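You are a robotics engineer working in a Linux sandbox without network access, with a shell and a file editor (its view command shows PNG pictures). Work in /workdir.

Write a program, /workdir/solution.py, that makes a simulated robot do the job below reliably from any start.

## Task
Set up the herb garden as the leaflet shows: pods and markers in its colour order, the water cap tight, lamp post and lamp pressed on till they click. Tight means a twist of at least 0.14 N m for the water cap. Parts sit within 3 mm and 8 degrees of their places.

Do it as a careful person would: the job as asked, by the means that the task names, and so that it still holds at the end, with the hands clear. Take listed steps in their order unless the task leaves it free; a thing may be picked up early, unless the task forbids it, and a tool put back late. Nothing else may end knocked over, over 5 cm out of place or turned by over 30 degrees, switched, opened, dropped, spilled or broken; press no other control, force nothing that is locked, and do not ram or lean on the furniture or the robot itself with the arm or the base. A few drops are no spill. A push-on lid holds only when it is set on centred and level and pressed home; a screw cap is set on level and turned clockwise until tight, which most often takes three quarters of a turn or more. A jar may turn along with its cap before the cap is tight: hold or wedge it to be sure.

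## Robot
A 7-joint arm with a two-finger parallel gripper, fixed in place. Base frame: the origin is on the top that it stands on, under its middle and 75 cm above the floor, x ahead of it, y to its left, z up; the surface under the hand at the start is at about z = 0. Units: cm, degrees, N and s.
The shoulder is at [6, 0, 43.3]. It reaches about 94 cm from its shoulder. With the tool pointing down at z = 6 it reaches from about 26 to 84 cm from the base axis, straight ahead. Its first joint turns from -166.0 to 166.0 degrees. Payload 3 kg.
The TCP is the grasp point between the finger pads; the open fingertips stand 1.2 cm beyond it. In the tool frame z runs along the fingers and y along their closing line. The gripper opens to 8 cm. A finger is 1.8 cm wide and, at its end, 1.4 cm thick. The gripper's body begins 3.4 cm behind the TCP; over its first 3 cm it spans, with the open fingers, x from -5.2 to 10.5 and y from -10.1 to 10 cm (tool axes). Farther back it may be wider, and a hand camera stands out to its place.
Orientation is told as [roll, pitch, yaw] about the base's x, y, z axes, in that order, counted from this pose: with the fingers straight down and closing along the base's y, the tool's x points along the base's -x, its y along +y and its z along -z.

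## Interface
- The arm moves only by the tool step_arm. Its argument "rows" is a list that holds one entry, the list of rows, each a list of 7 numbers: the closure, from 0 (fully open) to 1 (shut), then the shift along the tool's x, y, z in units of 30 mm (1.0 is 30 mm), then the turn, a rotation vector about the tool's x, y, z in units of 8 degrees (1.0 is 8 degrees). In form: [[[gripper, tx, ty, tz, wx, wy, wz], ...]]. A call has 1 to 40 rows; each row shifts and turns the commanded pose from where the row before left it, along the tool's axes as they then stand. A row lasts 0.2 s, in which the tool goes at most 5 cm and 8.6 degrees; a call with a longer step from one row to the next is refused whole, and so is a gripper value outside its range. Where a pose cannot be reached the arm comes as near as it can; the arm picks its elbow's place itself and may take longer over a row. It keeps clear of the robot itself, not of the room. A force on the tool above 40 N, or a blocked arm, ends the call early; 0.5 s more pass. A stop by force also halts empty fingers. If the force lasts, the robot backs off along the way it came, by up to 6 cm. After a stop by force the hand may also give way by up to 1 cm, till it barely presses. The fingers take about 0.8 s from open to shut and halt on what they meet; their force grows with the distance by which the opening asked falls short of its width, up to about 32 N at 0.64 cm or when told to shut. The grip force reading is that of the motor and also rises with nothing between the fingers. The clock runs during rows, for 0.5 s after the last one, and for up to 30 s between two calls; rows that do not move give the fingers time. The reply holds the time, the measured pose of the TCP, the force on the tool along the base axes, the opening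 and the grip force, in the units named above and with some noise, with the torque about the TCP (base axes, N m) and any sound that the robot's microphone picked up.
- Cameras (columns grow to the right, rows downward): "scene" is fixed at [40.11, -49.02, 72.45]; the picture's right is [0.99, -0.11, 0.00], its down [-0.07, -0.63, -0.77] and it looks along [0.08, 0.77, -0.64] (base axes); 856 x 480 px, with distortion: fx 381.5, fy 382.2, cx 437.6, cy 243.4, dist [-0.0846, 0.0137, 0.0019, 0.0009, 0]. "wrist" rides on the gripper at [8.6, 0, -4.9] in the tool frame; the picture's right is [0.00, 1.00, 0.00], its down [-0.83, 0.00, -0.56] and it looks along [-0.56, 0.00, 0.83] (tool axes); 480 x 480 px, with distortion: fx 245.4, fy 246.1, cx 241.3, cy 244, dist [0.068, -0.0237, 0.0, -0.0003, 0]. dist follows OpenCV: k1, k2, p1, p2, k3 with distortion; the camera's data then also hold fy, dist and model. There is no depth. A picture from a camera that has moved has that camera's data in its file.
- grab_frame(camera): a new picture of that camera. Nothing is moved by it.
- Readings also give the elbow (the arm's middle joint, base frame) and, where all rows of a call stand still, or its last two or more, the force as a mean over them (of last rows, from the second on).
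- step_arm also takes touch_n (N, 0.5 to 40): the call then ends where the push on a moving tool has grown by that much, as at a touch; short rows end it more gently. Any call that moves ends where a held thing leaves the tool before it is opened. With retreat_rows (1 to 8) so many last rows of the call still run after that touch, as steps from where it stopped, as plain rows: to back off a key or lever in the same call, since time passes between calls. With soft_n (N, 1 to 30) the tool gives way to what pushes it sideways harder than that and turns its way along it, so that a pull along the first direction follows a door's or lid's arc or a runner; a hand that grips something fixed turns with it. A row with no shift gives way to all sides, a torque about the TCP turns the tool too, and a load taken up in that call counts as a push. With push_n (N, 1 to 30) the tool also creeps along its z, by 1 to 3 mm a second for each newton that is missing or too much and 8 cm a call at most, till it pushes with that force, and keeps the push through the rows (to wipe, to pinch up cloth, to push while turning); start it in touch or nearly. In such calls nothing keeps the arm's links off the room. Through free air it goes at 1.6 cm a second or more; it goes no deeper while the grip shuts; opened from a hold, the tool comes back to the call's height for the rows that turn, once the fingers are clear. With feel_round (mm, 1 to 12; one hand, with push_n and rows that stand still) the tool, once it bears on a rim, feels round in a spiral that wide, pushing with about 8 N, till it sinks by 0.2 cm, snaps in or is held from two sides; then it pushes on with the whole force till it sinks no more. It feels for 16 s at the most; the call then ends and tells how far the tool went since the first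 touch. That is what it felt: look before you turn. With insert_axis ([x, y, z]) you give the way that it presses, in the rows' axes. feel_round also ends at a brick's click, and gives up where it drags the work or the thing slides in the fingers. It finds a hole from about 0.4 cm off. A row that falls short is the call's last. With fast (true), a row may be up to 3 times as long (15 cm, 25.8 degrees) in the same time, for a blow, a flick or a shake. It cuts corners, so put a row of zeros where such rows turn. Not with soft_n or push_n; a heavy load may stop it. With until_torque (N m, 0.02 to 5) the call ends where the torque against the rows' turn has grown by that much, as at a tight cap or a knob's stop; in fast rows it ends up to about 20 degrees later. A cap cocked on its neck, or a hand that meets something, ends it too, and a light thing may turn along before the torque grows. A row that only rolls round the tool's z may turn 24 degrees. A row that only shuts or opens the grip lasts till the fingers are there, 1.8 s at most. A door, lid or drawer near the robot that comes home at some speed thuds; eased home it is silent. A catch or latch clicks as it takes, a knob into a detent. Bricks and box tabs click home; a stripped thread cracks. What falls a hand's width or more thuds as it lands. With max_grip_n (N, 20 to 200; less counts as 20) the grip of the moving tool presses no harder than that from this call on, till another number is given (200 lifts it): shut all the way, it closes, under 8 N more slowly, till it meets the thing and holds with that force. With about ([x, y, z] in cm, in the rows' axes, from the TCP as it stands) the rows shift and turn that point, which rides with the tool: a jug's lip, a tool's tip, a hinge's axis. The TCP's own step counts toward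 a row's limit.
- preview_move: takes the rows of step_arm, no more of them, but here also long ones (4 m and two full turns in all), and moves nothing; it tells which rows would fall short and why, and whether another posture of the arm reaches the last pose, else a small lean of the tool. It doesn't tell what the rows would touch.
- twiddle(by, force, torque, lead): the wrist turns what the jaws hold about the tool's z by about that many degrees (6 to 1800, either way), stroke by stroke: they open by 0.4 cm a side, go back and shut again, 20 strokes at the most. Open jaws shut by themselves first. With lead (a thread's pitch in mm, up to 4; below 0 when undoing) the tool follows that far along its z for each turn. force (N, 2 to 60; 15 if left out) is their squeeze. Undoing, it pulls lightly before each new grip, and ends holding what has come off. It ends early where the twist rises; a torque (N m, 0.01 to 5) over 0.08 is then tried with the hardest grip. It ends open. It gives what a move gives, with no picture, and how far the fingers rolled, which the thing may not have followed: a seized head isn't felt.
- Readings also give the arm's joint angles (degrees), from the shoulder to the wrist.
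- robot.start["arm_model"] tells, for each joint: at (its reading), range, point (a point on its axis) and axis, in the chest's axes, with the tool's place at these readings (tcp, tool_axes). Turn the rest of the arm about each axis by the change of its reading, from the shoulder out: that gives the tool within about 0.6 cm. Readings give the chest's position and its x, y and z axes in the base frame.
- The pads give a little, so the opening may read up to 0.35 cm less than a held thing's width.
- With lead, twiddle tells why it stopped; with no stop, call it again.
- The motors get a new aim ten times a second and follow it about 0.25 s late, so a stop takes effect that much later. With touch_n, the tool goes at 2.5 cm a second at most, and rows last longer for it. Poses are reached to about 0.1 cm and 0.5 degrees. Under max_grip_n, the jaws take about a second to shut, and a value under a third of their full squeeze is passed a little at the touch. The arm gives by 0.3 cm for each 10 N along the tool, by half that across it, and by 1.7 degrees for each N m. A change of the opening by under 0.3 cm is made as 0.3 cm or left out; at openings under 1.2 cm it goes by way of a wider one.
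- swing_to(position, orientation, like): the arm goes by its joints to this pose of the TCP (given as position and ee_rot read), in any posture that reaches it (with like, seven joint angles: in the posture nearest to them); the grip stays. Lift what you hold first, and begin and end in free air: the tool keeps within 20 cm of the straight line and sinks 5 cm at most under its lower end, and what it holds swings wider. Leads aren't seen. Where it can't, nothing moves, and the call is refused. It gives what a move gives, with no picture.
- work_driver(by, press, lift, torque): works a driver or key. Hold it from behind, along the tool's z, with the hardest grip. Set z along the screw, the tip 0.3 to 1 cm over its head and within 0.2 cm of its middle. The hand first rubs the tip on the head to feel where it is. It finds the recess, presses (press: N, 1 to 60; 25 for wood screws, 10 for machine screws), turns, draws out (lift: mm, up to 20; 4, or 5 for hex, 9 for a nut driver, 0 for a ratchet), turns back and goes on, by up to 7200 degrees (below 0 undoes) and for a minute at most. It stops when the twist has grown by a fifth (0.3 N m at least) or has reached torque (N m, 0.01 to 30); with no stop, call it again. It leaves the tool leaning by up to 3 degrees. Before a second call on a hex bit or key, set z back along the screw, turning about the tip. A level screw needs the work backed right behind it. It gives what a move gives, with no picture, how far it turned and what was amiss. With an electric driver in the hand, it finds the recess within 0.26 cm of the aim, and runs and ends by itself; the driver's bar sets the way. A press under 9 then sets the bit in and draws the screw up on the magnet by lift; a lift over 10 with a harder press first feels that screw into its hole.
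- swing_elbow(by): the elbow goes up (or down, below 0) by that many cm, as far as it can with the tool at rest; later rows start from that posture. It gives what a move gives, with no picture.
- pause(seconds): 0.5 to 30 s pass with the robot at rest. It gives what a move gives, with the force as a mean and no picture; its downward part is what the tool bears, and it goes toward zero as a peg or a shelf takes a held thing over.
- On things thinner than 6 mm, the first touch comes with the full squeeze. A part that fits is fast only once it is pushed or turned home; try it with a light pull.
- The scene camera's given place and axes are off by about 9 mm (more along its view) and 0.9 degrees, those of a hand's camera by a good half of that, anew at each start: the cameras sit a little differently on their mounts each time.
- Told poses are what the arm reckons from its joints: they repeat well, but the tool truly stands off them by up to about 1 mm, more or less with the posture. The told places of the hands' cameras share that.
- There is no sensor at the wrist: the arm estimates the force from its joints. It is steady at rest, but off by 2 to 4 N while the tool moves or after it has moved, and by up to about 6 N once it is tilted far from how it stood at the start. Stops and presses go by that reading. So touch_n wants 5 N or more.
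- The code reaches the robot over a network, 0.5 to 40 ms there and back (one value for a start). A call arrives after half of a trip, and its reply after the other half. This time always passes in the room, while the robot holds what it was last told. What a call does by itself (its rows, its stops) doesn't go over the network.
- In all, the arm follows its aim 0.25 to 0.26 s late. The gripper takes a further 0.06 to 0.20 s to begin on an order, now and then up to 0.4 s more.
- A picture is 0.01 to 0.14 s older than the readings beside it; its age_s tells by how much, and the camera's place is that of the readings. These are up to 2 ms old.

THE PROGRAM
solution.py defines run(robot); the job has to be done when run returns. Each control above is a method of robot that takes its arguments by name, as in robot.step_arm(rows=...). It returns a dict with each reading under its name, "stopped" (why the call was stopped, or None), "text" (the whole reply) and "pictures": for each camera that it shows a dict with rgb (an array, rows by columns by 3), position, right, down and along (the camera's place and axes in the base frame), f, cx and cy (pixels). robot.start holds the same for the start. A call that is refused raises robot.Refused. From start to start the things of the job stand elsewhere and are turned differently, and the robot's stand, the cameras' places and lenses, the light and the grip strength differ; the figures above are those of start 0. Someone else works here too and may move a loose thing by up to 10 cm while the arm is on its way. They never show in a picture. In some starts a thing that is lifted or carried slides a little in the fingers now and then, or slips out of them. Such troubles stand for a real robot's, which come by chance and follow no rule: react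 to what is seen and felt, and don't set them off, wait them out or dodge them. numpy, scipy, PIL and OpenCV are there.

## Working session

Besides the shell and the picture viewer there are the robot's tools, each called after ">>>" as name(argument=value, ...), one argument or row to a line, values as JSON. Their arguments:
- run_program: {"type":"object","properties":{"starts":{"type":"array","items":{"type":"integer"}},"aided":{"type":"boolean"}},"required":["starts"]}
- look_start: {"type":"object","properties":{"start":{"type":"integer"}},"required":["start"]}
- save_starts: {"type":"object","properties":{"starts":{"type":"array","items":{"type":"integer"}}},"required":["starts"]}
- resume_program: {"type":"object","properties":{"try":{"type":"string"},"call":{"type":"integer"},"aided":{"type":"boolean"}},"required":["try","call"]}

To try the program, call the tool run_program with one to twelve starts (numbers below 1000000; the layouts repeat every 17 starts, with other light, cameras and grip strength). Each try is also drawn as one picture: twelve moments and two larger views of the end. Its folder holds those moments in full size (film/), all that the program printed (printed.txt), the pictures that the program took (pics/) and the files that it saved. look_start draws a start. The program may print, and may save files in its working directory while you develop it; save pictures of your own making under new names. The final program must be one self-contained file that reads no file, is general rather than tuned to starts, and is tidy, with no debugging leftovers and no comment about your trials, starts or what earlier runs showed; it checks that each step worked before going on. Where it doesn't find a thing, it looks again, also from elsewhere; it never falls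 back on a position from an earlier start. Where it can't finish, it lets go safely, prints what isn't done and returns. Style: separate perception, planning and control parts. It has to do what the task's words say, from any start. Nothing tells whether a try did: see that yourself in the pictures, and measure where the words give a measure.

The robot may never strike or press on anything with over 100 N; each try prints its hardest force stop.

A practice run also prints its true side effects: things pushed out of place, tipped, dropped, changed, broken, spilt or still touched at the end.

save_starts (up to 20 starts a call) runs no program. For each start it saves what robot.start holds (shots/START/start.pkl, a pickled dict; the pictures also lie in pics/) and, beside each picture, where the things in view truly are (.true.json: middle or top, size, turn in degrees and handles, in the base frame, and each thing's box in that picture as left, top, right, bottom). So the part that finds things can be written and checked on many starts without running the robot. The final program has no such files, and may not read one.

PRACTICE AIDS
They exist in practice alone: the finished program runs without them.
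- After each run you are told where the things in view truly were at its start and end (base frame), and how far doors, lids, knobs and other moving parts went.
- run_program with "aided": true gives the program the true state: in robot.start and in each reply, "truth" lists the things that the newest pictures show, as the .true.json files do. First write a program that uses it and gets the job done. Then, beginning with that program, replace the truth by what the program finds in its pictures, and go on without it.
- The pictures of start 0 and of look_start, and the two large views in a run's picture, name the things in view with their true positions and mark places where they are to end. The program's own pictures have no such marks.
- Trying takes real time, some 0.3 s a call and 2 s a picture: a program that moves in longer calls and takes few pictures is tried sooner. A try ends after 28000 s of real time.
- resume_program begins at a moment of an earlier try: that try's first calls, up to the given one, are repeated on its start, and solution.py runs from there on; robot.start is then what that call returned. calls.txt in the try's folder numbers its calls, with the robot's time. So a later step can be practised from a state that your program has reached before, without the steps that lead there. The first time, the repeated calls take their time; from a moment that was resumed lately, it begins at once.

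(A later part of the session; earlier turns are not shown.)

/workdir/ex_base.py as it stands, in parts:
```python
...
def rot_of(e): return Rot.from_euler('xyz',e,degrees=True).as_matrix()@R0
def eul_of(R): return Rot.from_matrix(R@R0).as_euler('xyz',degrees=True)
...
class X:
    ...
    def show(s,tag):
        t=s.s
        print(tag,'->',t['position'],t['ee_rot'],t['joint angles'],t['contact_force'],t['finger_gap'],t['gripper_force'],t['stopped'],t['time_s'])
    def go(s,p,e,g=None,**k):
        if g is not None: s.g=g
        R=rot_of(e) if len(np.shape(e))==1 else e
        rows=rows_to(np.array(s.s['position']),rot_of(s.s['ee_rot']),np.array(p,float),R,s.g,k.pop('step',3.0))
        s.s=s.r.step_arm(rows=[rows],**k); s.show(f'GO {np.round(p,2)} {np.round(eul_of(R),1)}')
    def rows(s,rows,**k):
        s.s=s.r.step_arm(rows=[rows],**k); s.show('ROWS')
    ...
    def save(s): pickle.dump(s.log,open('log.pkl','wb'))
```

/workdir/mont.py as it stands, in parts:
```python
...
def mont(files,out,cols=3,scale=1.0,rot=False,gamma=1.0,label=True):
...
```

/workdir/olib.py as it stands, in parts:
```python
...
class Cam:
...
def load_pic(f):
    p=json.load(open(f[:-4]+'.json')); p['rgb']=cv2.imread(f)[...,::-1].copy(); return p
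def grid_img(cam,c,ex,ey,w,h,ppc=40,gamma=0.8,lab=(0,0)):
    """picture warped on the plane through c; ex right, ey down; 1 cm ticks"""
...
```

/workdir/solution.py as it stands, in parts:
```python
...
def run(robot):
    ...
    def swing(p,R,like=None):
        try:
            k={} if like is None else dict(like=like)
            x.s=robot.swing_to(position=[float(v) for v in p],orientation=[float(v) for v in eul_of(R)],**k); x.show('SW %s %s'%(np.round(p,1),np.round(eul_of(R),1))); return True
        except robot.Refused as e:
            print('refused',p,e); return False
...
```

View /workdir/tmp/a.png

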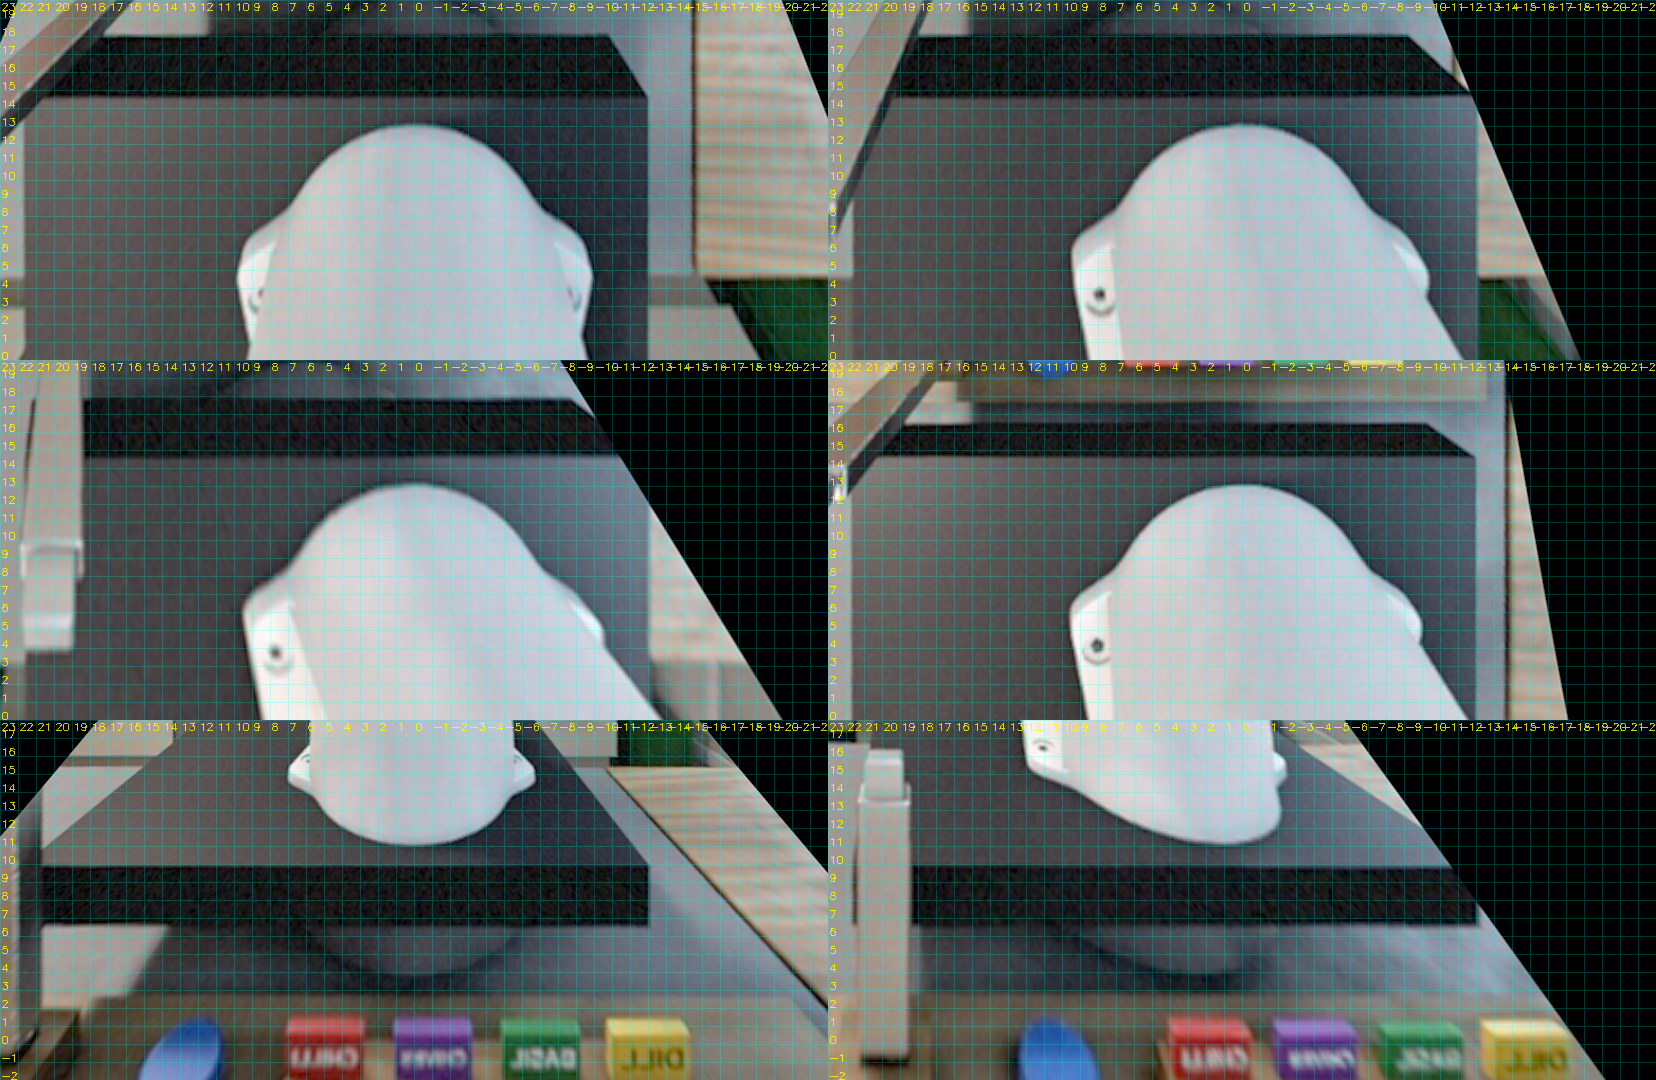

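```bash
cd /workdir
cat > ex4.py <<'EOF'
import re
def short(t):
    for a,b in (('would fall short: ',''),('(1 is at the shoulder)',''),('no clear posture reaches the last pose from here','NOPOST'),('degrees about the base axes',''),('it does with the tool turned by',''),("the arm would meet the robot's body",'BODY')): t=t.replace(a,b)
    return t
def run(robot):
    x=X(robot)
    x.go([34,0,24],[0,20,0])
    def one(p,R):
        p0=np.array(x.s['position']);Ra=rot_of(x.s['ee_rot'])
        return [[0.,*map(float,Ra.T@(np.array(p)-p0)/3),*map(float,np.degrees(Rot.from_matrix(Ra.T@R).as_rotvec())/8)]]
    x.go([34,0,24],[0,0,90])
    x.go([34,0,24],[0,-15,180])
    t=time.time()
    for y in (-10.8,-5.8,-0.8,4.2,9.2):
        for pitch in (10,15,20,25,30,40):
            print(y,pitch,short(robot.preview_move(rows=[one([18,y,5.7],rot_of([0,-pitch,180]))])['text']))
    print(time.time()-t)
EOF
cat ex_base.py ex4.py > solution.py
```

```text
(no output)
```

>>> run_program(
  starts=[2],
)

```text
start 2: the program ran to its end; ended at 12 s after 33 calls; force stops 0; side effects: none; picture: runs/005_start2/film.png
truly, at the start (base frame, cm): net pot middle [13.9, 36.0, 4.1], turned -49.0 degrees; seed pod middle [22.4, 42.9, 4.6], turned 9.0 degrees; pod dome middle [28.0, -11.1, 3.4], turned -57.0 degrees; herb marker middle [18.0, -5.8, 3.4], turned -90.0 degrees; net pot middle [31.0, 41.0, 4.1], turned -90.0 degrees; seed pod middle [21.7, 26.7, 4.6], turned -126.0 degrees; pod dome middle [28.6, -18.4, 3.4], turned 167.0 degrees; herb marker middle [18.0, 4.2, 3.4], turned -90.0 degrees; net pot middle [26.2, 49.6, 4.1], turned 53.0 degrees; seed pod middle [13.7, 46.0, 4.6], turned -117.0 degrees; pod dome middle [39.5, -9.6, 3.4], turned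 -90.0 degrees; herb marker middle [18.0, -10.8, 3.4], turned -90.0 degrees; net pot middle [41.1, 47.1, 4.1], turned 148.0 degrees; seed pod middle [23.9, 34.9, 4.6], turned -123.0 degrees; pod dome middle [46.9, -18.1, 3.4], turned -28.0 degrees; herb marker middle [18.0, -0.8, 3.4], turned -90.0 degrees
truly, at the end (base frame, cm): net pot middle [13.9, 36.0, 4.1], turned -49.0 degrees; seed pod middle [22.4, 42.9, 4.6], turned 9.0 degrees; pod dome middle [28.0, -11.1, 3.4], turned -57.0 degrees; herb marker middle [18.0, -5.8, 3.4], turned -90.0 degrees; net pot middle [31.0, 41.0, 4.1], turned -90.0 degrees; seed pod middle [21.7, 26.7, 4.6], turned -126.0 degrees; pod dome middle [28.6, -18.4, 3.4], turned 167.0 degrees; herb marker middle [18.0, 4.2, 3.4], turned -90.0 degrees; net pot middle [26.2, 49.6, 4.1], turned 53.0 degrees; seed pod middle [13.7, 46.0, 4.6], turned -117.0 degrees; pod dome middle [39.5, -9.6, 3.4], turned -90.0 degrees; herb marker middle [18.0, -10.8, 3.4], turned -90.0 degrees; net pot middle [41.1, 47.1, 4.1], turned 148.0 degrees; seed pod middle [23.9, 34.9, 4.6], turned -123.0 degrees; pod dome middle [46.9, -18.1, 3.4], turned -28.0 degrees; herb marker middle [18.0, -0.8, 3.4], turned -90.0 degrees
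ture of the arm reaches the last pose)
-10.8 30 every row is in reach
-10.8 40 every row is in reach
-5.8 10 row 1 (row 1: BODY; short by 17.5 cm and 4.0 degrees; NOPOST;  [-10.0, 11.0, 2.0] )
-5.8 15 row 1 (row 1: BODY; short by 16.7 cm and 0.0 degrees; another posture of the arm reaches the last pose)
-5.8 20 row 1 (row 1: BODY; short by 15.7 cm and 3.0 degrees; another posture of the arm reaches the last pose)
-5.8 25 row 1 (row 1: joint 4, 7 at its end ; short by 13.4 cm and 5.0 degrees; another posture of the arm reaches the last pose)
-5.8 30 row 1 (row 1: BODY; short by 13.6 cm and 8.0 degrees; another posture of the arm reaches the last pose)
-5.8 40 every row is in reach
-0.8 10 row 1 (row 1: joint 4, 7 at its end ; short by 17.1 cm and 4.0 degrees; NOPOST;  [0.0, 15.0, 0.0] )
-0.8 15 row 1 (row 1: joint 4, 7 at its end ; short by 16.0 cm and 0.0 degrees; NOPOST;  [-10.0, 11.0, 3.0] )
-0.8 20 row 1 (row 1: joint 4, 7 at its end ; short by 14.6 cm and 3.0 degrees; NOPOST;  [-10.0, 11.0, 4.0] )
-0.8 25 row 1 (row 1: joint 4, 7 at its end ; short by 12.0 cm and 5.0 degrees; another posture of the arm reaches the last pose)
-0.8 30 row 1 (row 1: BODY; short by 13.3 cm and 8.0 degrees; another posture of the arm reaches the last pose)
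-0.8 40 every row is in reach
4.2 10 row 1 (row 1: joint 4, 7 at its end ; short by 16.8 cm and 4.0 degrees; NOPOST;  [-10.0, 11.0, 2.0] )
4.2 15 row 1 (row 1: joint 4, 7 at its end ; short by 14.9 cm and 0.0 degrees; NOPOST;  [-14.0, 0.0, 4.0] )
4.2 20 row 1 (row 1: joint 4, 7 at its end ; short by 13.2 cm and 2.0 degrees; another posture of the arm reaches the last pose)
4.2 25 row 1 (row 1: joint 3, 4, 7 at its end ; short by 5.8 cm and 2.0 degrees; another posture of the arm reaches the last pose)
4.2 30 row 1 (row 1: BODY; short by 12.8 cm and 8.0 degrees; another posture of the arm reaches the last pose)
4.2 40 every row is in reach
9.2 10 row 1 (row 1: joint 4, 7 at its end ; short by 16.2 cm and 4.0 degrees; another posture of the arm reaches the last pose)
9.2 15 row 1 (row 1: joint 4, 7 at its end ; short by 13.1 cm and 0.0 degrees; another posture of the arm reaches the last pose)
9.2 20 row 1 (row 1: joint 3, 4, 7 at its end ; short by 6.6 cm and 1.0 degrees; another posture of the arm reaches the last pose)
9.2 25 row 1 (row 1: joint 3, 7 at its end ; short by 4.5 cm and 1.0 degrees; another posture of the arm reaches the last pose)
9.2 30 every row is in reach
9.2 40 every row is in reach
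16.194185733795166
```

```bash
cd /workdir; cat > kin.py <<'EOF'
SHOULDER = np.array([6.0, 0.0, 43.3])
UPPER = np.array([8.25, 0.0, 31.6])
FORE = np.array([-8.25, 0.0, 38.4])
WRIST = np.array([-8.8, 0.0, 20.7])
LIMITS = np.array([[-164, 164], [-99, 99], [-164, 164], [6, 174], [-164, 164], [-33, 179], [-209, 119.]])
def about(axis, deg):
    a = np.radians(np.asarray(deg, float)); c, s = np.cos(a), np.sin(a)
    R = np.zeros(a.shape + (3, 3)); i, j = (axis + 1) % 3, (axis + 2) % 3
    R[..., axis, axis] = 1; R[..., i, i] = c; R[..., j, j] = c; R[..., j, i] = s; R[..., i, j] = -s
    return R
def frames(q):
    q = np.asarray(q, float); R = [about(2, q[..., 0])]
    for k in range(1, 7): R.append(R[-1] @ about(1 if k % 2 else 2, q[..., k]))
    e = SHOULDER + R[2] @ UPPER; w = e + R[3] @ FORE
    return R, e, w, w + R[5] @ WRIST
def fk(q):
    R, e, w, p = frames(q); return p, R[6]
def ik(p, R, q7=np.arange(-208., 119, 3)):
    R6 = R @ about(2, -q7); v = p - R6 @ WRIST - SHOULDER; d = np.linalg.norm(v, axis=1)
    a, b = np.linalg.norm(UPPER), np.linalg.norm(FORE)
    c = (d * d - a * a - b * b) / (2 * a * b); ok = abs(c) < 1
    q4 = np.degrees(np.arccos(np.clip(c, -1, 1)) + np.arctan2(UPPER[0], UPPER[2]) - np.arctan2(FORE[0], FORE[2]))
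    u = UPPER @ about(1, q4) + FORE          # shoulder to wrist in frame 4
    v6 = np.einsum('nij,ni->nj', R6, v); h = np.hypot(v6[:, 0], v6[:, 2])
    k = u[:, 2] / h; ok &= abs(k) < 1; out = []
    for s in (1, -1):
        q6 = np.degrees(s * np.arccos(np.clip(k, -1, 1)) - np.arctan2(v6[:, 0], v6[:, 2]))
        q6 = (q6 + 107) % 360 - 107
        R5 = R6 @ about(1, -q6); v5 = np.einsum('nij,ni->nj', R5, v); sg = np.sign(u[:, 0])
        q5 = np.degrees(np.arctan2(-v5[:, 1] * sg, v5[:, 0] * sg))
        R3 = R5 @ about(2, -q5) @ about(1, -q4)
        for t in (1, -1):
            q2 = t * np.degrees(np.arccos(np.clip(R3[:, 2, 2], -1, 1)))
            q1 = np.degrees(np.arctan2(t * R3[:, 1, 2], t * R3[:, 0, 2])); q3 = np.degrees(np.arctan2(t * R3[:, 2, 1], -t * R3[:, 2, 0]))
            out.append(np.c_[q1, q2, q3, q4, q5, q6, q7][ok])
    q = np.vstack(out)
    return q[((q > LIMITS[:, 0]) & (q < LIMITS[:, 1])).all(1)]
EOF
python3 - <<'EOF'
from olib import *
exec(open('kin.py').read())
L=pickle.load(open('runs/003_start2/log.pkl','rb'))
for l in L[::3]:
    s=l['state']; p,R=fk(s['joint angles']); print((p-s['position']).round(2), np.degrees(Rot.from_matrix(R.T@rot_of(s['ee_rot'])).as_rotvec()).round(2), (frames(s['joint angles'])[1]-s['elbow']).round(2))
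Q=ik(p,R); pp,RR=fk(Q); print(len(Q),abs(pp-p).max(),abs(RR-R).max())
np.set_printoptions(suppress=True,linewidth=150)
for y,th in((-0.8,24),(4.2,19),(-5.8,15),(-10.8,11)):
    Q=ik(np.array([18,y,5.9]),rot_of([0,-th,180]),np.arange(-208.,119,10)); Q=Q[abs(Q[:,0])<100]
    print(y,th); print(np.c_[Q,frames(Q)[2],frames(Q)[1]].round(0)[::2])
EOF
```

```text
[0.01 0.01 0.03] [-0.04  0.02  0.07] [-0.04  0.   -0.02]
[-0.01  0.    0.03] [-0.09  0.07 -0.05] [-0.03 -0.04 -0.04]
[-0.01 -0.01 -0.01] [-0.07 -0.05 -0.08] [ 0.01 -0.02  0.02]
[-0.04  0.05 -0.01] [0.09 0.05 0.02] [-0.03 -0.03 -0.04]
[-0.   -0.04  0.02] [ 0.06 -0.04  0.03] [0.   0.01 0.02]
[-0.06  0.   -0.02] [ 0.03 -0.06 -0.03] [ 0.   -0.02  0.03]
[-0.01 -0.02 -0.01] [ 0.11 -0.06 -0.15] [ 0.05  0.02 -0.02]
81 1.2079226507921703e-13 3.1086244689504383e-15
-0.8 24
[[  20.   46.  -33.  160. -105.  -20.  -88.   27.  -10.   25.   33.    5.   60.]
 [  11.   44.  -24.  155. -125.  -15.  -68.   29.   -9.   23.   33.    2.   61.]
 [   6.   43.  -18.  151. -142.  -14.  -48.   32.   -7.   22.   34.    1.   61.]
 [   3.   44.  -10.  149. -159.  -13.  -28.   34.   -5.   22.   34.   -0.   61.]
 [  -6.   43.   11.  150.  152.  -13.   32.   33.    4.   22.   34.   -1.   61.]
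 [ -10.   43.   18.  153.  136.  -14.   52.   31.    6.   23.   33.   -2.   61.]
 [ -15.   43.   25.  157.  118.  -16.   72.   29.    8.   24.   33.   -4.   61.]
 [  47.  -89. -136.  172. -120.  101. -138.   20.   -7.   27.  -11.  -27.   38.]
 [   0.   33.  -16.  174.  -47.   -3. -148.   20.   -5.   28.   30.   -2.   66.]
 [ -10.   33.  -12.  170.  -73.    2. -128.   21.   -8.   27.   29.   -6.   65.]]
4.2 19
[[ -82.   54.   41.  170. -107.   50. -108.   22.   -4.   26.   16.  -28.   57.]
 [ -17.   35.    2.  165. -106.    6.  -88.   25.   -5.   25.   30.   -7.   64.]
 [   1.   38.   -8.  160. -119.   -3.  -68.   28.   -4.   24.   32.   -1.   63.]
 [   5.   39.   -8.  156. -135.   -6.  -48.   30.   -2.   24.   32.    1.   63.]
 [   6.   40.   -4.  153. -151.   -7.  -28.   32.    0.   23.   33.    2.   62.]
 [   6.   41.   11.  151.  163.   -7.   32.   32.    9.   23.   32.    4.   62.]
 [   6.   40.   15.  153.  148.   -7.   52.   30.   11.   24.   32.    5.   62.]
 [   7.   39.   19.  157.  132.   -6.   72.   27.   13.   25.   31.    6.   63.]
 [  11.   36.   19.  161.  116.   -2.   92.   24.   13.   26.   30.    7.   64.]
 [  36.   32.    2.  166.  104.   11.  112.   22.   12.   27.   25.   14.   66.]
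 [  98.  -54. -139.  170. -107.   50. -108.   22.   -4.   26.   16.  -28.   57.]
 [  33.   43.  -32.  170.  -73.  -24. -108.   22.   -4.   26.   31.   11.   62.]]
-5.8 15
[[ -73.   34.   21.  167. -112.   26. -118.   19.  -14.   27.   16.  -22.   65.]
 [ -35.   33.   -6.  163. -121.    8.  -98.   22.  -15.   26.   25.  -14.   65.]
 [ -21.   35.  -12.  159. -134.    1.  -78.   25.  -14.   25.   29.  -11.   64.]
 [ -16.   37.  -13.  156. -149.   -2.  -58.   28.  -13.   25.   30.   -9.   64.]
 [ -13.   38.  -10.  154. -163.   -3.  -38.   30.  -11.   24.   31.   -7.   63.]
 [  -5.   38.   -1.  155.  153.   -2.   22.   31.   -3.   24.   32.   -2.   63.]
 [   0.   37.   -0.  158.  138.    0.   42.   30.    0.   24.   32.    0.   63.]
 [  11.   36.   -4.  162.  124.    5.   62.   27.    2.   25.   31.    4.   64.]
 [  37.   38.  -20.  166.  114.   19.   82.   25.    3.   26.   28.   13.   63.]
 [  82.   57.  -42.  171.  115.   52.  102.   22.    3.   26.   16.   29.   55.]
 [  56.  -58. -134.  172. -117.   64. -138.   17.  -12.   28.   -6.  -28.   55.]
 [ -98.  -57.  138.  171.  115.   52.  102.   22.    3.   26.   16.   29.   55.]
 [  17.   47.  -39.  174.  -55.  -29. -148.   16.  -10.   28.   34.    3.   60.]]
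-10.8 11
[[ -88.   33.   23.  165. -117.   26. -128.   17.  -18.   27.   10.  -24.   65.]
 [ -53.   31.   -2.  161. -126.   10. -108.   19.  -19.   27.   20.  -19.   66.]
 [ -38.   33.  -10.  157. -139.    4.  -88.   22.  -20.   26.   24.  -16.   65.]
 [ -30.   35.  -12.  154. -153.    1.  -68.   25.  -19.   26.   27.  -14.   65.]
 [ -15.   37.   -6.  154.  157.    0.    2.   31.  -10.   25.   30.   -8.   64.]
 [  -9.   36.   -7.  156.  143.    2.   22.   30.   -8.   25.   31.   -5.   64.]
 [   3.   37.  -12.  160.  130.    7.   42.   28.   -5.   25.   31.   -0.   64.]
 [  25.   40.  -25.  164.  119.   19.   62.   26.   -3.   25.   31.    8.   63.]
 [  61.   56.  -42.  168.  117.   45.   82.   23.   -2.   26.   25.   23.   56.]
 [  95.   83.  -41.  173.  127.   79.  102.   20.   -2.   27.    9.   32.   41.]
 [  30.  -69. -132.  172. -125.   74. -158.   14.  -14.   28.  -18.  -21.   49.]
 [  68.  -41. -142.  168. -116.   40. -138.   16.  -17.   27.    1.  -26.   63.]
 [ -85.  -83.  139.  173.  127.   79.  102.   20.   -2.   27.    9.   32.   41.]]
```

```bash
cd /workdir
cat >> ex_base.py <<'EOF'
def short(t):
    for a,b in (('would fall short: ',''),('(1 is at the shoulder)',''),('no clear posture reaches the last pose from here','NOPOST'),('degrees about the base axes',''),('it does with the tool turned by',''),("the arm would meet the robot's body",'BODY'),('another posture of the arm reaches the last pose','OTHER')): t=t.replace(a,b)
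    return t
def one(p0,Ra,p,R,g=0.):
    return [g,*map(float,Ra.T@(np.array(p)-p0)/3),*map(float,np.degrees(Rot.from_matrix(Ra.T@R).as_rotvec())/8)]
def swing(x,p,R,near):
    Q=ik(np.array(p,float),R); q=Q[np.abs(Q-near).sum(1).argmin()]
    x.s=x.r.swing_to(position=[float(v) for v in p],orientation=[float(v) for v in eul_of(R)],like=[float(v) for v in q]); x.show('SW %s %s'%(np.round(p,1),q.round(1)))
def chain(x,poses):
    p,R=np.array(x.s['position']),rot_of(x.s['ee_rot']); rows=[]
    for a,b in poses: rows.append(one(p,R,np.array(a,float),b)); p,R=np.array(a,float),b
    return short(x.r.preview_move(rows=[rows])['text'])
EOF
cat > ex5.py <<'EOF'
def run(robot):
    x=X(robot)
    swing(x,[30,0,24],rot_of([0,45,0]),[0,0,0,150,0,70,0])
    for y in (-5.8,-0.8,4.2,9.2):
        for th in (35,40,45,50,55):
            R=rot_of([0,th,0]); print('IN',y,th,chain(x,[([27,y,5.9],R),([14,y,5.9],R)]))
    x.go([27,4.5,20],[0,30,0],g=1)
    def touch(p,e):
        x.go([p[0],p[1],p[2]+5],e); x.go([p[0],p[1],p[2]+1],e)
        x.go([p[0],p[1],p[2]-1.],e,step=0.1,touch_n=5)
        x.s=robot.pause(seconds=0.5); x.show('  TOUCH')
        x.go([p[0],p[1],p[2]+6],e)
    touch([27.1,4.5,4.6],[0,0,0]); touch([24.9,4.5,6.6],[0,20,0]); touch([24.5,4.5,8.9],[0,40,0]); touch([24.8,4.5,11.2],[0,60,0]); touch([20,4.5,5.1],[0,50,0])
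    x.go([30,0,26],[0,30,0])
    swing(x,[26,0,26],rot_of([0,-20,180]),[-10,20,10,150,140,0,40])
    for y in (-10.8,-5.8,-0.8,4.2,9.2):
        for th in (0,10,15,20,25):
            R=rot_of([0,-th,180]); print('OUT',y,th,chain(x,[([24,y,14],R),([24,y,5.9],R),([14,y,5.9],R)]))
    x.go([24,4.5,18],[0,0,180])
    for th in (0,15,30,45):
        s,c=np.sin(np.radians(th)),np.cos(np.radians(th))
        cx,cz=min(((8.9,4.1),(10.5,6.4)),key=lambda v:v[1]*c-v[0]*s)
        touch([33+th/15-cx*c-cz*s,4.7,8.8-cz*c+cx*s],[0,-th,180])
    x.go([26,0,24],[0,-20,180])
EOF
cat ex_base.py kin.py ex5.py > solution.py
```

```text
(no output)
```

>>> run_program(
  starts=[2],
)

```text
start 2: the program crashed; ended at 55 s after 78 calls; force stops 0; side effects: none; picture: runs/006_start2/film.png
truly, at the start (base frame, cm): net pot middle [13.9, 36.0, 4.1], turned -49.0 degrees; seed pod middle [22.4, 42.9, 4.6], turned 9.0 degrees; pod dome middle [28.0, -11.1, 3.4], turned -57.0 degrees; herb marker middle [18.0, -5.8, 3.4], turned -90.0 degrees; net pot middle [31.0, 41.0, 4.1], turned -90.0 degrees; seed pod middle [21.7, 26.7, 4.6], turned -126.0 degrees; pod dome middle [28.6, -18.4, 3.4], turned 167.0 degrees; herb marker middle [18.0, 4.2, 3.4], turned -90.0 degrees; net pot middle [26.2, 49.6, 4.1], turned 53.0 degrees; seed pod middle [13.7, 46.0, 4.6], turned -117.0 degrees; pod dome middle [39.5, -9.6, 3.4], turned -90.0 degrees; herb marker middle [18.0, -10.8, 3.4], turned -90.0 degrees; net pot middle [41.1, 47.1, 4.1], turned 148.0 degrees; seed pod middle [23.9, 34.9, 4.6], turned -123.0 degrees; pod dome middle [46.9, -18.1, 3.4], turned -28.0 degrees; herb marker middle [18.0, -0.8, 3.4], turned -90.0 degrees
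truly, at the end (base frame, cm): net pot middle [13.9, 36.0, 4.1], turned -49.0 degrees; seed pod middle [22.4, 42.9, 4.6], turned 9.0 degrees; pod dome middle [28.0, -11.1, 3.4], turned -57.0 degrees; herb marker middle [18.0, -5.8, 3.4], turned -90.0 degrees; net pot middle [31.0, 41.0, 4.1], turned -90.0 degrees; seed pod middle [21.7, 26.7, 4.6], turned -126.0 degrees; pod dome middle [28.6, -18.4, 3.4], turned 167.0 degrees; herb marker middle [18.0, 4.2, 3.4], turned -90.0 degrees; net pot middle [26.2, 49.6, 4.1], turned 53.0 degrees; seed pod middle [13.7, 46.0, 4.6], turned -117.0 degrees; pod dome middle [39.5, -9.6, 3.4], turned -90.0 degrees; herb marker middle [18.0, -10.8, 3.4], turned -90.0 degrees; net pot middle [41.1, 47.1, 4.1], turned 148.0 degrees; seed pod middle [23.9, 34.9, 4.6], turned -123.0 degrees; pod dome middle [46.9, -18.1, 3.4], turned -28.0 degrees; herb marker middle [18.0, -0.8, 3.4], turned -90.0 degrees
OST)
OUT -0.8 15 row 1, 2, 3 (row 1: BODY; short by 10.9 cm and 4.0 degrees; NOPOST)
OUT -0.8 20 row 1, 2, 3 (row 1: BODY; short by 10.5 cm and 0.0 degrees; NOPOST)
OUT -0.8 25 row 1, 2, 3 (row 1: BODY; short by 9.5 cm and 4.0 degrees; NOPOST)
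OUT 4.2 0 row 1, 2, 3 (row 1: BODY; short by 12.0 cm and 18.0 degrees; NOPOST)
OUT 4.2 10 row 1, 2, 3 (row 1: BODY; short by 11.8 cm and 9.0 degrees; NOPOST)
OUT 4.2 15 row 1, 2, 3 (row 1: BODY; short by 11.5 cm and 4.0 degrees; NOPOST)
OUT 4.2 20 row 1, 2, 3 (row 1: BODY; short by 11.1 cm and 0.0 degrees; NOPOST)
OUT 4.2 25 row 1, 2, 3 (row 1: BODY; short by 10.2 cm and 4.0 degrees; NOPOST)
OUT 9.2 0 row 1, 2, 3 (row 1: BODY; short by 14.3 cm and 19.0 degrees; NOPOST)
OUT 9.2 10 row 1, 2, 3 (row 1: BODY; short by 13.9 cm and 9.0 degrees; NOPOST)
OUT 9.2 15 row 1, 2, 3 (row 1: BODY; short by 13.7 cm and 5.0 degrees; NOPOST)
OUT 9.2 20 row 1, 2, 3 (row 1: BODY; short by 13.1 cm and 0.0 degrees; NOPOST)
OUT 9.2 25 row 1, 2, 3 (row 1: BODY; short by 11.8 cm and 4.0 degrees; NOPOST)
GO [24.   4.5 18. ] [  0.   0. 180.] -> [25.89, 0.28, 25.5] [0.2, -18.8, 179.8] [52.0, -64.3, -69.9, 173.7, -53.9, 80.4, -138.1] [0.5, -0.8, 1.4] 0.0 21.1 None 53.8
GO [24.1  4.7  9.7] [  0.   0. 180.] -> [25.85, 0.3, 25.41] [0.1, -18.8, 179.9] [52.5, -65.5, -70.9, 173.6, -54.8, 81.3, -137.6] [0.8, -0.3, 1.9] 0.0 20.8 None 54.6
GO [24.1  4.7  5.7] [  0.   0. 180.] -> [25.85, 0.31, 25.41] [0.0, -18.8, 179.9] [52.5, -65.5, -71.0, 173.7, -54.9, 81.3, -137.6] [0.8, -0.4, 2.0] 0.0 21.0 None 55.3
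Traceback (most recent call last):
  File "solution.py", line 103, in run
    touch([33+th/15-cx*c-cz*s,4.7,8.8-cz*c+cx*s],[0,-th,180])
    ~~~~~^^^^^^^^^^^^^^^^^^^^^^^^^^^^^^^^^^^^^^^^^^^^^^^^^^^^
  File "solution.py", line 90, in touch
    x.go([p[0],p[1],p[2]-1.],e,step=0.1,touch_n=5)
    ~~~~^^^^^^^^^^^^^^^^^^^^^^^^^^^^^^^^^^^^^^^^^^
  File "solution.py", line 25, in go
    s.s=s.r.step_arm(rows=[rows],**k); s.show(f'GO {np.round(p,2)} {np.round(eul_of(R),1)}')
        ~~~~~~~~~~~~^^^^^^^^^^^^^^^^^
Refused: the rows must be a list of 1 to 40 entries
```

```bash
cd /workdir; grep -v '^OUT' runs/006_start2/printed.txt | grep -E '^IN|TOUCH|^SW' | cut -c1-170
```

```text
SW [30  0 24] [-36.6  -2.   36.8 154.1   1.   72.5  -1. ] -> [30.01, -0.02, 23.98] [-0.2, 45.0, 0.0] [-28.0, -1.7, 28.2, 154.0, 0.5, 72.5, -0.6] [1.5, -0.2, 1.5] 7.99 0.0
IN -5.8 35 row 2 (row 2: BODY; short by 5.8 cm and 0.0 degrees; NOPOST)
IN -5.8 40 row 2 (row 2: BODY; short by 4.9 cm and 0.0 degrees; NOPOST)
IN -5.8 45 row 2 (row 2: BODY; short by 4.1 cm and 0.0 degrees; NOPOST)
IN -5.8 50 row 2 (row 2: BODY; short by 3.1 cm and 0.0 degrees; NOPOST)
IN -5.8 55 row 2 (row 2: BODY; short by 2.3 cm and 0.0 degrees; NOPOST)
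IN -0.8 35 row 2 (row 2: BODY; short by 7.3 cm and 0.0 degrees; NOPOST)
IN -0.8 40 row 2 (row 2: BODY; short by 6.4 cm and 0.0 degrees; NOPOST)
IN -0.8 45 row 2 (row 2: BODY; short by 5.6 cm and 0.0 degrees; NOPOST)
IN -0.8 50 row 2 (row 2: BODY; short by 4.6 cm and 0.0 degrees; NOPOST)
IN -0.8 55 row 2 (row 2: BODY; short by 3.7 cm and 0.0 degrees; NOPOST)
IN 4.2 35 row 2 (row 2: BODY; short by 6.9 cm and 0.0 degrees; NOPOST)
IN 4.2 40 row 2 (row 2: BODY; short by 6.1 cm and 0.0 degrees; NOPOST)
IN 4.2 45 row 2 (row 2: BODY; short by 5.1 cm and 0.0 degrees; NOPOST)
IN 4.2 50 row 2 (row 2: BODY; short by 4.3 cm and 0.0 degrees; NOPOST)
IN 4.2 55 row 2 (row 2: BODY; short by 3.4 cm and 0.0 degrees; NOPOST)
IN 9.2 35 row 2 (row 2: BODY; short by 3.7 cm and 0.0 degrees; NOPOST)
IN 9.2 40 row 2 (row 2: BODY; short by 2.8 cm and 0.0 degrees; NOPOST)
IN 9.2 45 row 2 (row 2: BODY; short by 2.0 cm and 0.0 degrees; NOPOST)
IN 9.2 50 row 2 (row 2: BODY; short by 1.2 cm and 0.0 degrees; NOPOST)
IN 9.2 55 row 2 (row 2: BODY; short by 1.2 cm and 0.0 degrees; NOPOST)
  TOUCH -> [27.13, 4.48, 4.29] [0.1, -0.1, -0.3] [-96.8, -46.5, 144.1, 159.9, 126.8, 32.1, -74.3] [-0.5, 0.6, 2.3] 0.0 20.9 None 13.4
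  TOUCH -> [24.86, 4.45, 6.33] [-0.1, 19.8, -0.1] [-107.3, -36.8, 144.4, 162.3, 84.4, 33.1, -48.2] [1.4, 0.1, 2.4] 0.0 21.3 None 21.2
  TOUCH -> [24.52, 4.55, 8.73] [0.3, 40.1, 0.3] [-109.5, -37.6, 135.7, 156.9, 53.1, 53.5, -31.1] [1.0, -0.3, 2.9] 0.0 21.4 None 29.0
  TOUCH -> [24.77, 4.58, 11.03] [0.1, 59.9, 0.0] [-115.3, -44.8, 135.0, 145.6, 39.6, 76.6, -26.9] [1.8, -0.3, 1.0] 0.0 21.4 None 36.6
  TOUCH -> [20.04, 4.53, 4.93] [-0.2, 49.8, 0.1] [-114.4, -48.1, 145.2, 152.8, 57.4, 59.0, -34.1] [1.7, -1.0, 0.6] 0.0 21.3 None 44.6
SW [26  0 26] [  47.1  -55.   -62.3  173.7  -45.4   74.  -145. ] -> [25.99, 0.03, 25.98] [0.1, -19.9, -180.0] [46.9, -54.9, -62.1, 173.8, -45.3, 73.8, -145.1] [0.9, 0.2, 
```

```bash
cd /workdir
python3 - <<'EOF'
from fit0 import *
from mont import mont
ids=(2,5,7,10,12,14,22,25,27,29,31,34,36)
cams=[Cam(load_pic(f'runs/002_start0/pics/{i:03d}_wrist.png')) for i in ids]
m=np.array([15,7.2,2.02,-4.7,0.27,0.715,4.8,4.2,0.61,1.11,4.2,-14.3,0.62,-2.2,-14.3,1.3,0.98])
he=np.load('tmp/he0.npy'); he[0]-=16.848-15.5
np.save('tmp/he0.npy',he) if he[0]>0 else None
he0=np.load('tmp/he0.npy'); print(he0)
P=lambda i:Cam(load_pic(f'runs/002_start0/pics/{i:03d}_wrist.png'),he0)
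L=pickle.load(open('runs/004_start2/log.pkl','rb')); he=np.load('tmp/he2.npy')
C=[Cam(l['pic'],he) for l in L]
a=np.radians(12)
ims=[grid_img(P(38),[6.6,42.5,2.2],[0,-1,0],[-1,0,0],9,9,50,0.45),
 grid_img(C[8],[18.3,-3.3,4],[0,-1,0],[0,0,-1],9,9,50,0.7),
 grid_img(C[8],[22.5,-17.8,7],[0,-1,0],[0,0,-1],9,9,50,0.7),
 grid_img(C[6],[18.25,19.7,15],[0,-1,0],[0,0,-1],9,9,50,0.9),
 grid_img(C[10],[24.5,8.7,3.9],[0,-1,0],[-1,0,0],9,9,50,1.2),
 grid_img(C[10],[24.5,-3,2.6],[0,-1,0],[-1,0,0],9,9,50,1.2),
 grid_img(C[10],[17.5,19.7,3.6],[0,-1,0],[-1,0,0],9,9,50,.6),
 grid_img(C[9],[22.5,-17.8,3.6],[0,-1,0],[-1,0,0],9,9,50,.6),
 grid_img(C[10],[18,4,3.4],[0,-1,0],[-1,0,0],9,9,50,.6),
 grid_img(C[11],[31,41,7],[0,-1,0],[-1,0,0],9,9,50,.4),
 grid_img(C[12],[13.7,46,4],[0,-1,0],[0,0,-1],9,9,50,.6),
 grid_img(C[8],[39.5,-9.6,5.6],[0,-1,0],[-1,0,0],9,9,50,1),
]
mont(ims,'tmp/a.png',4)
EOF
```

```text
[ 0.230557    0.10913469 -0.12917531  0.00496612 -0.00207407 -0.00884847]
```

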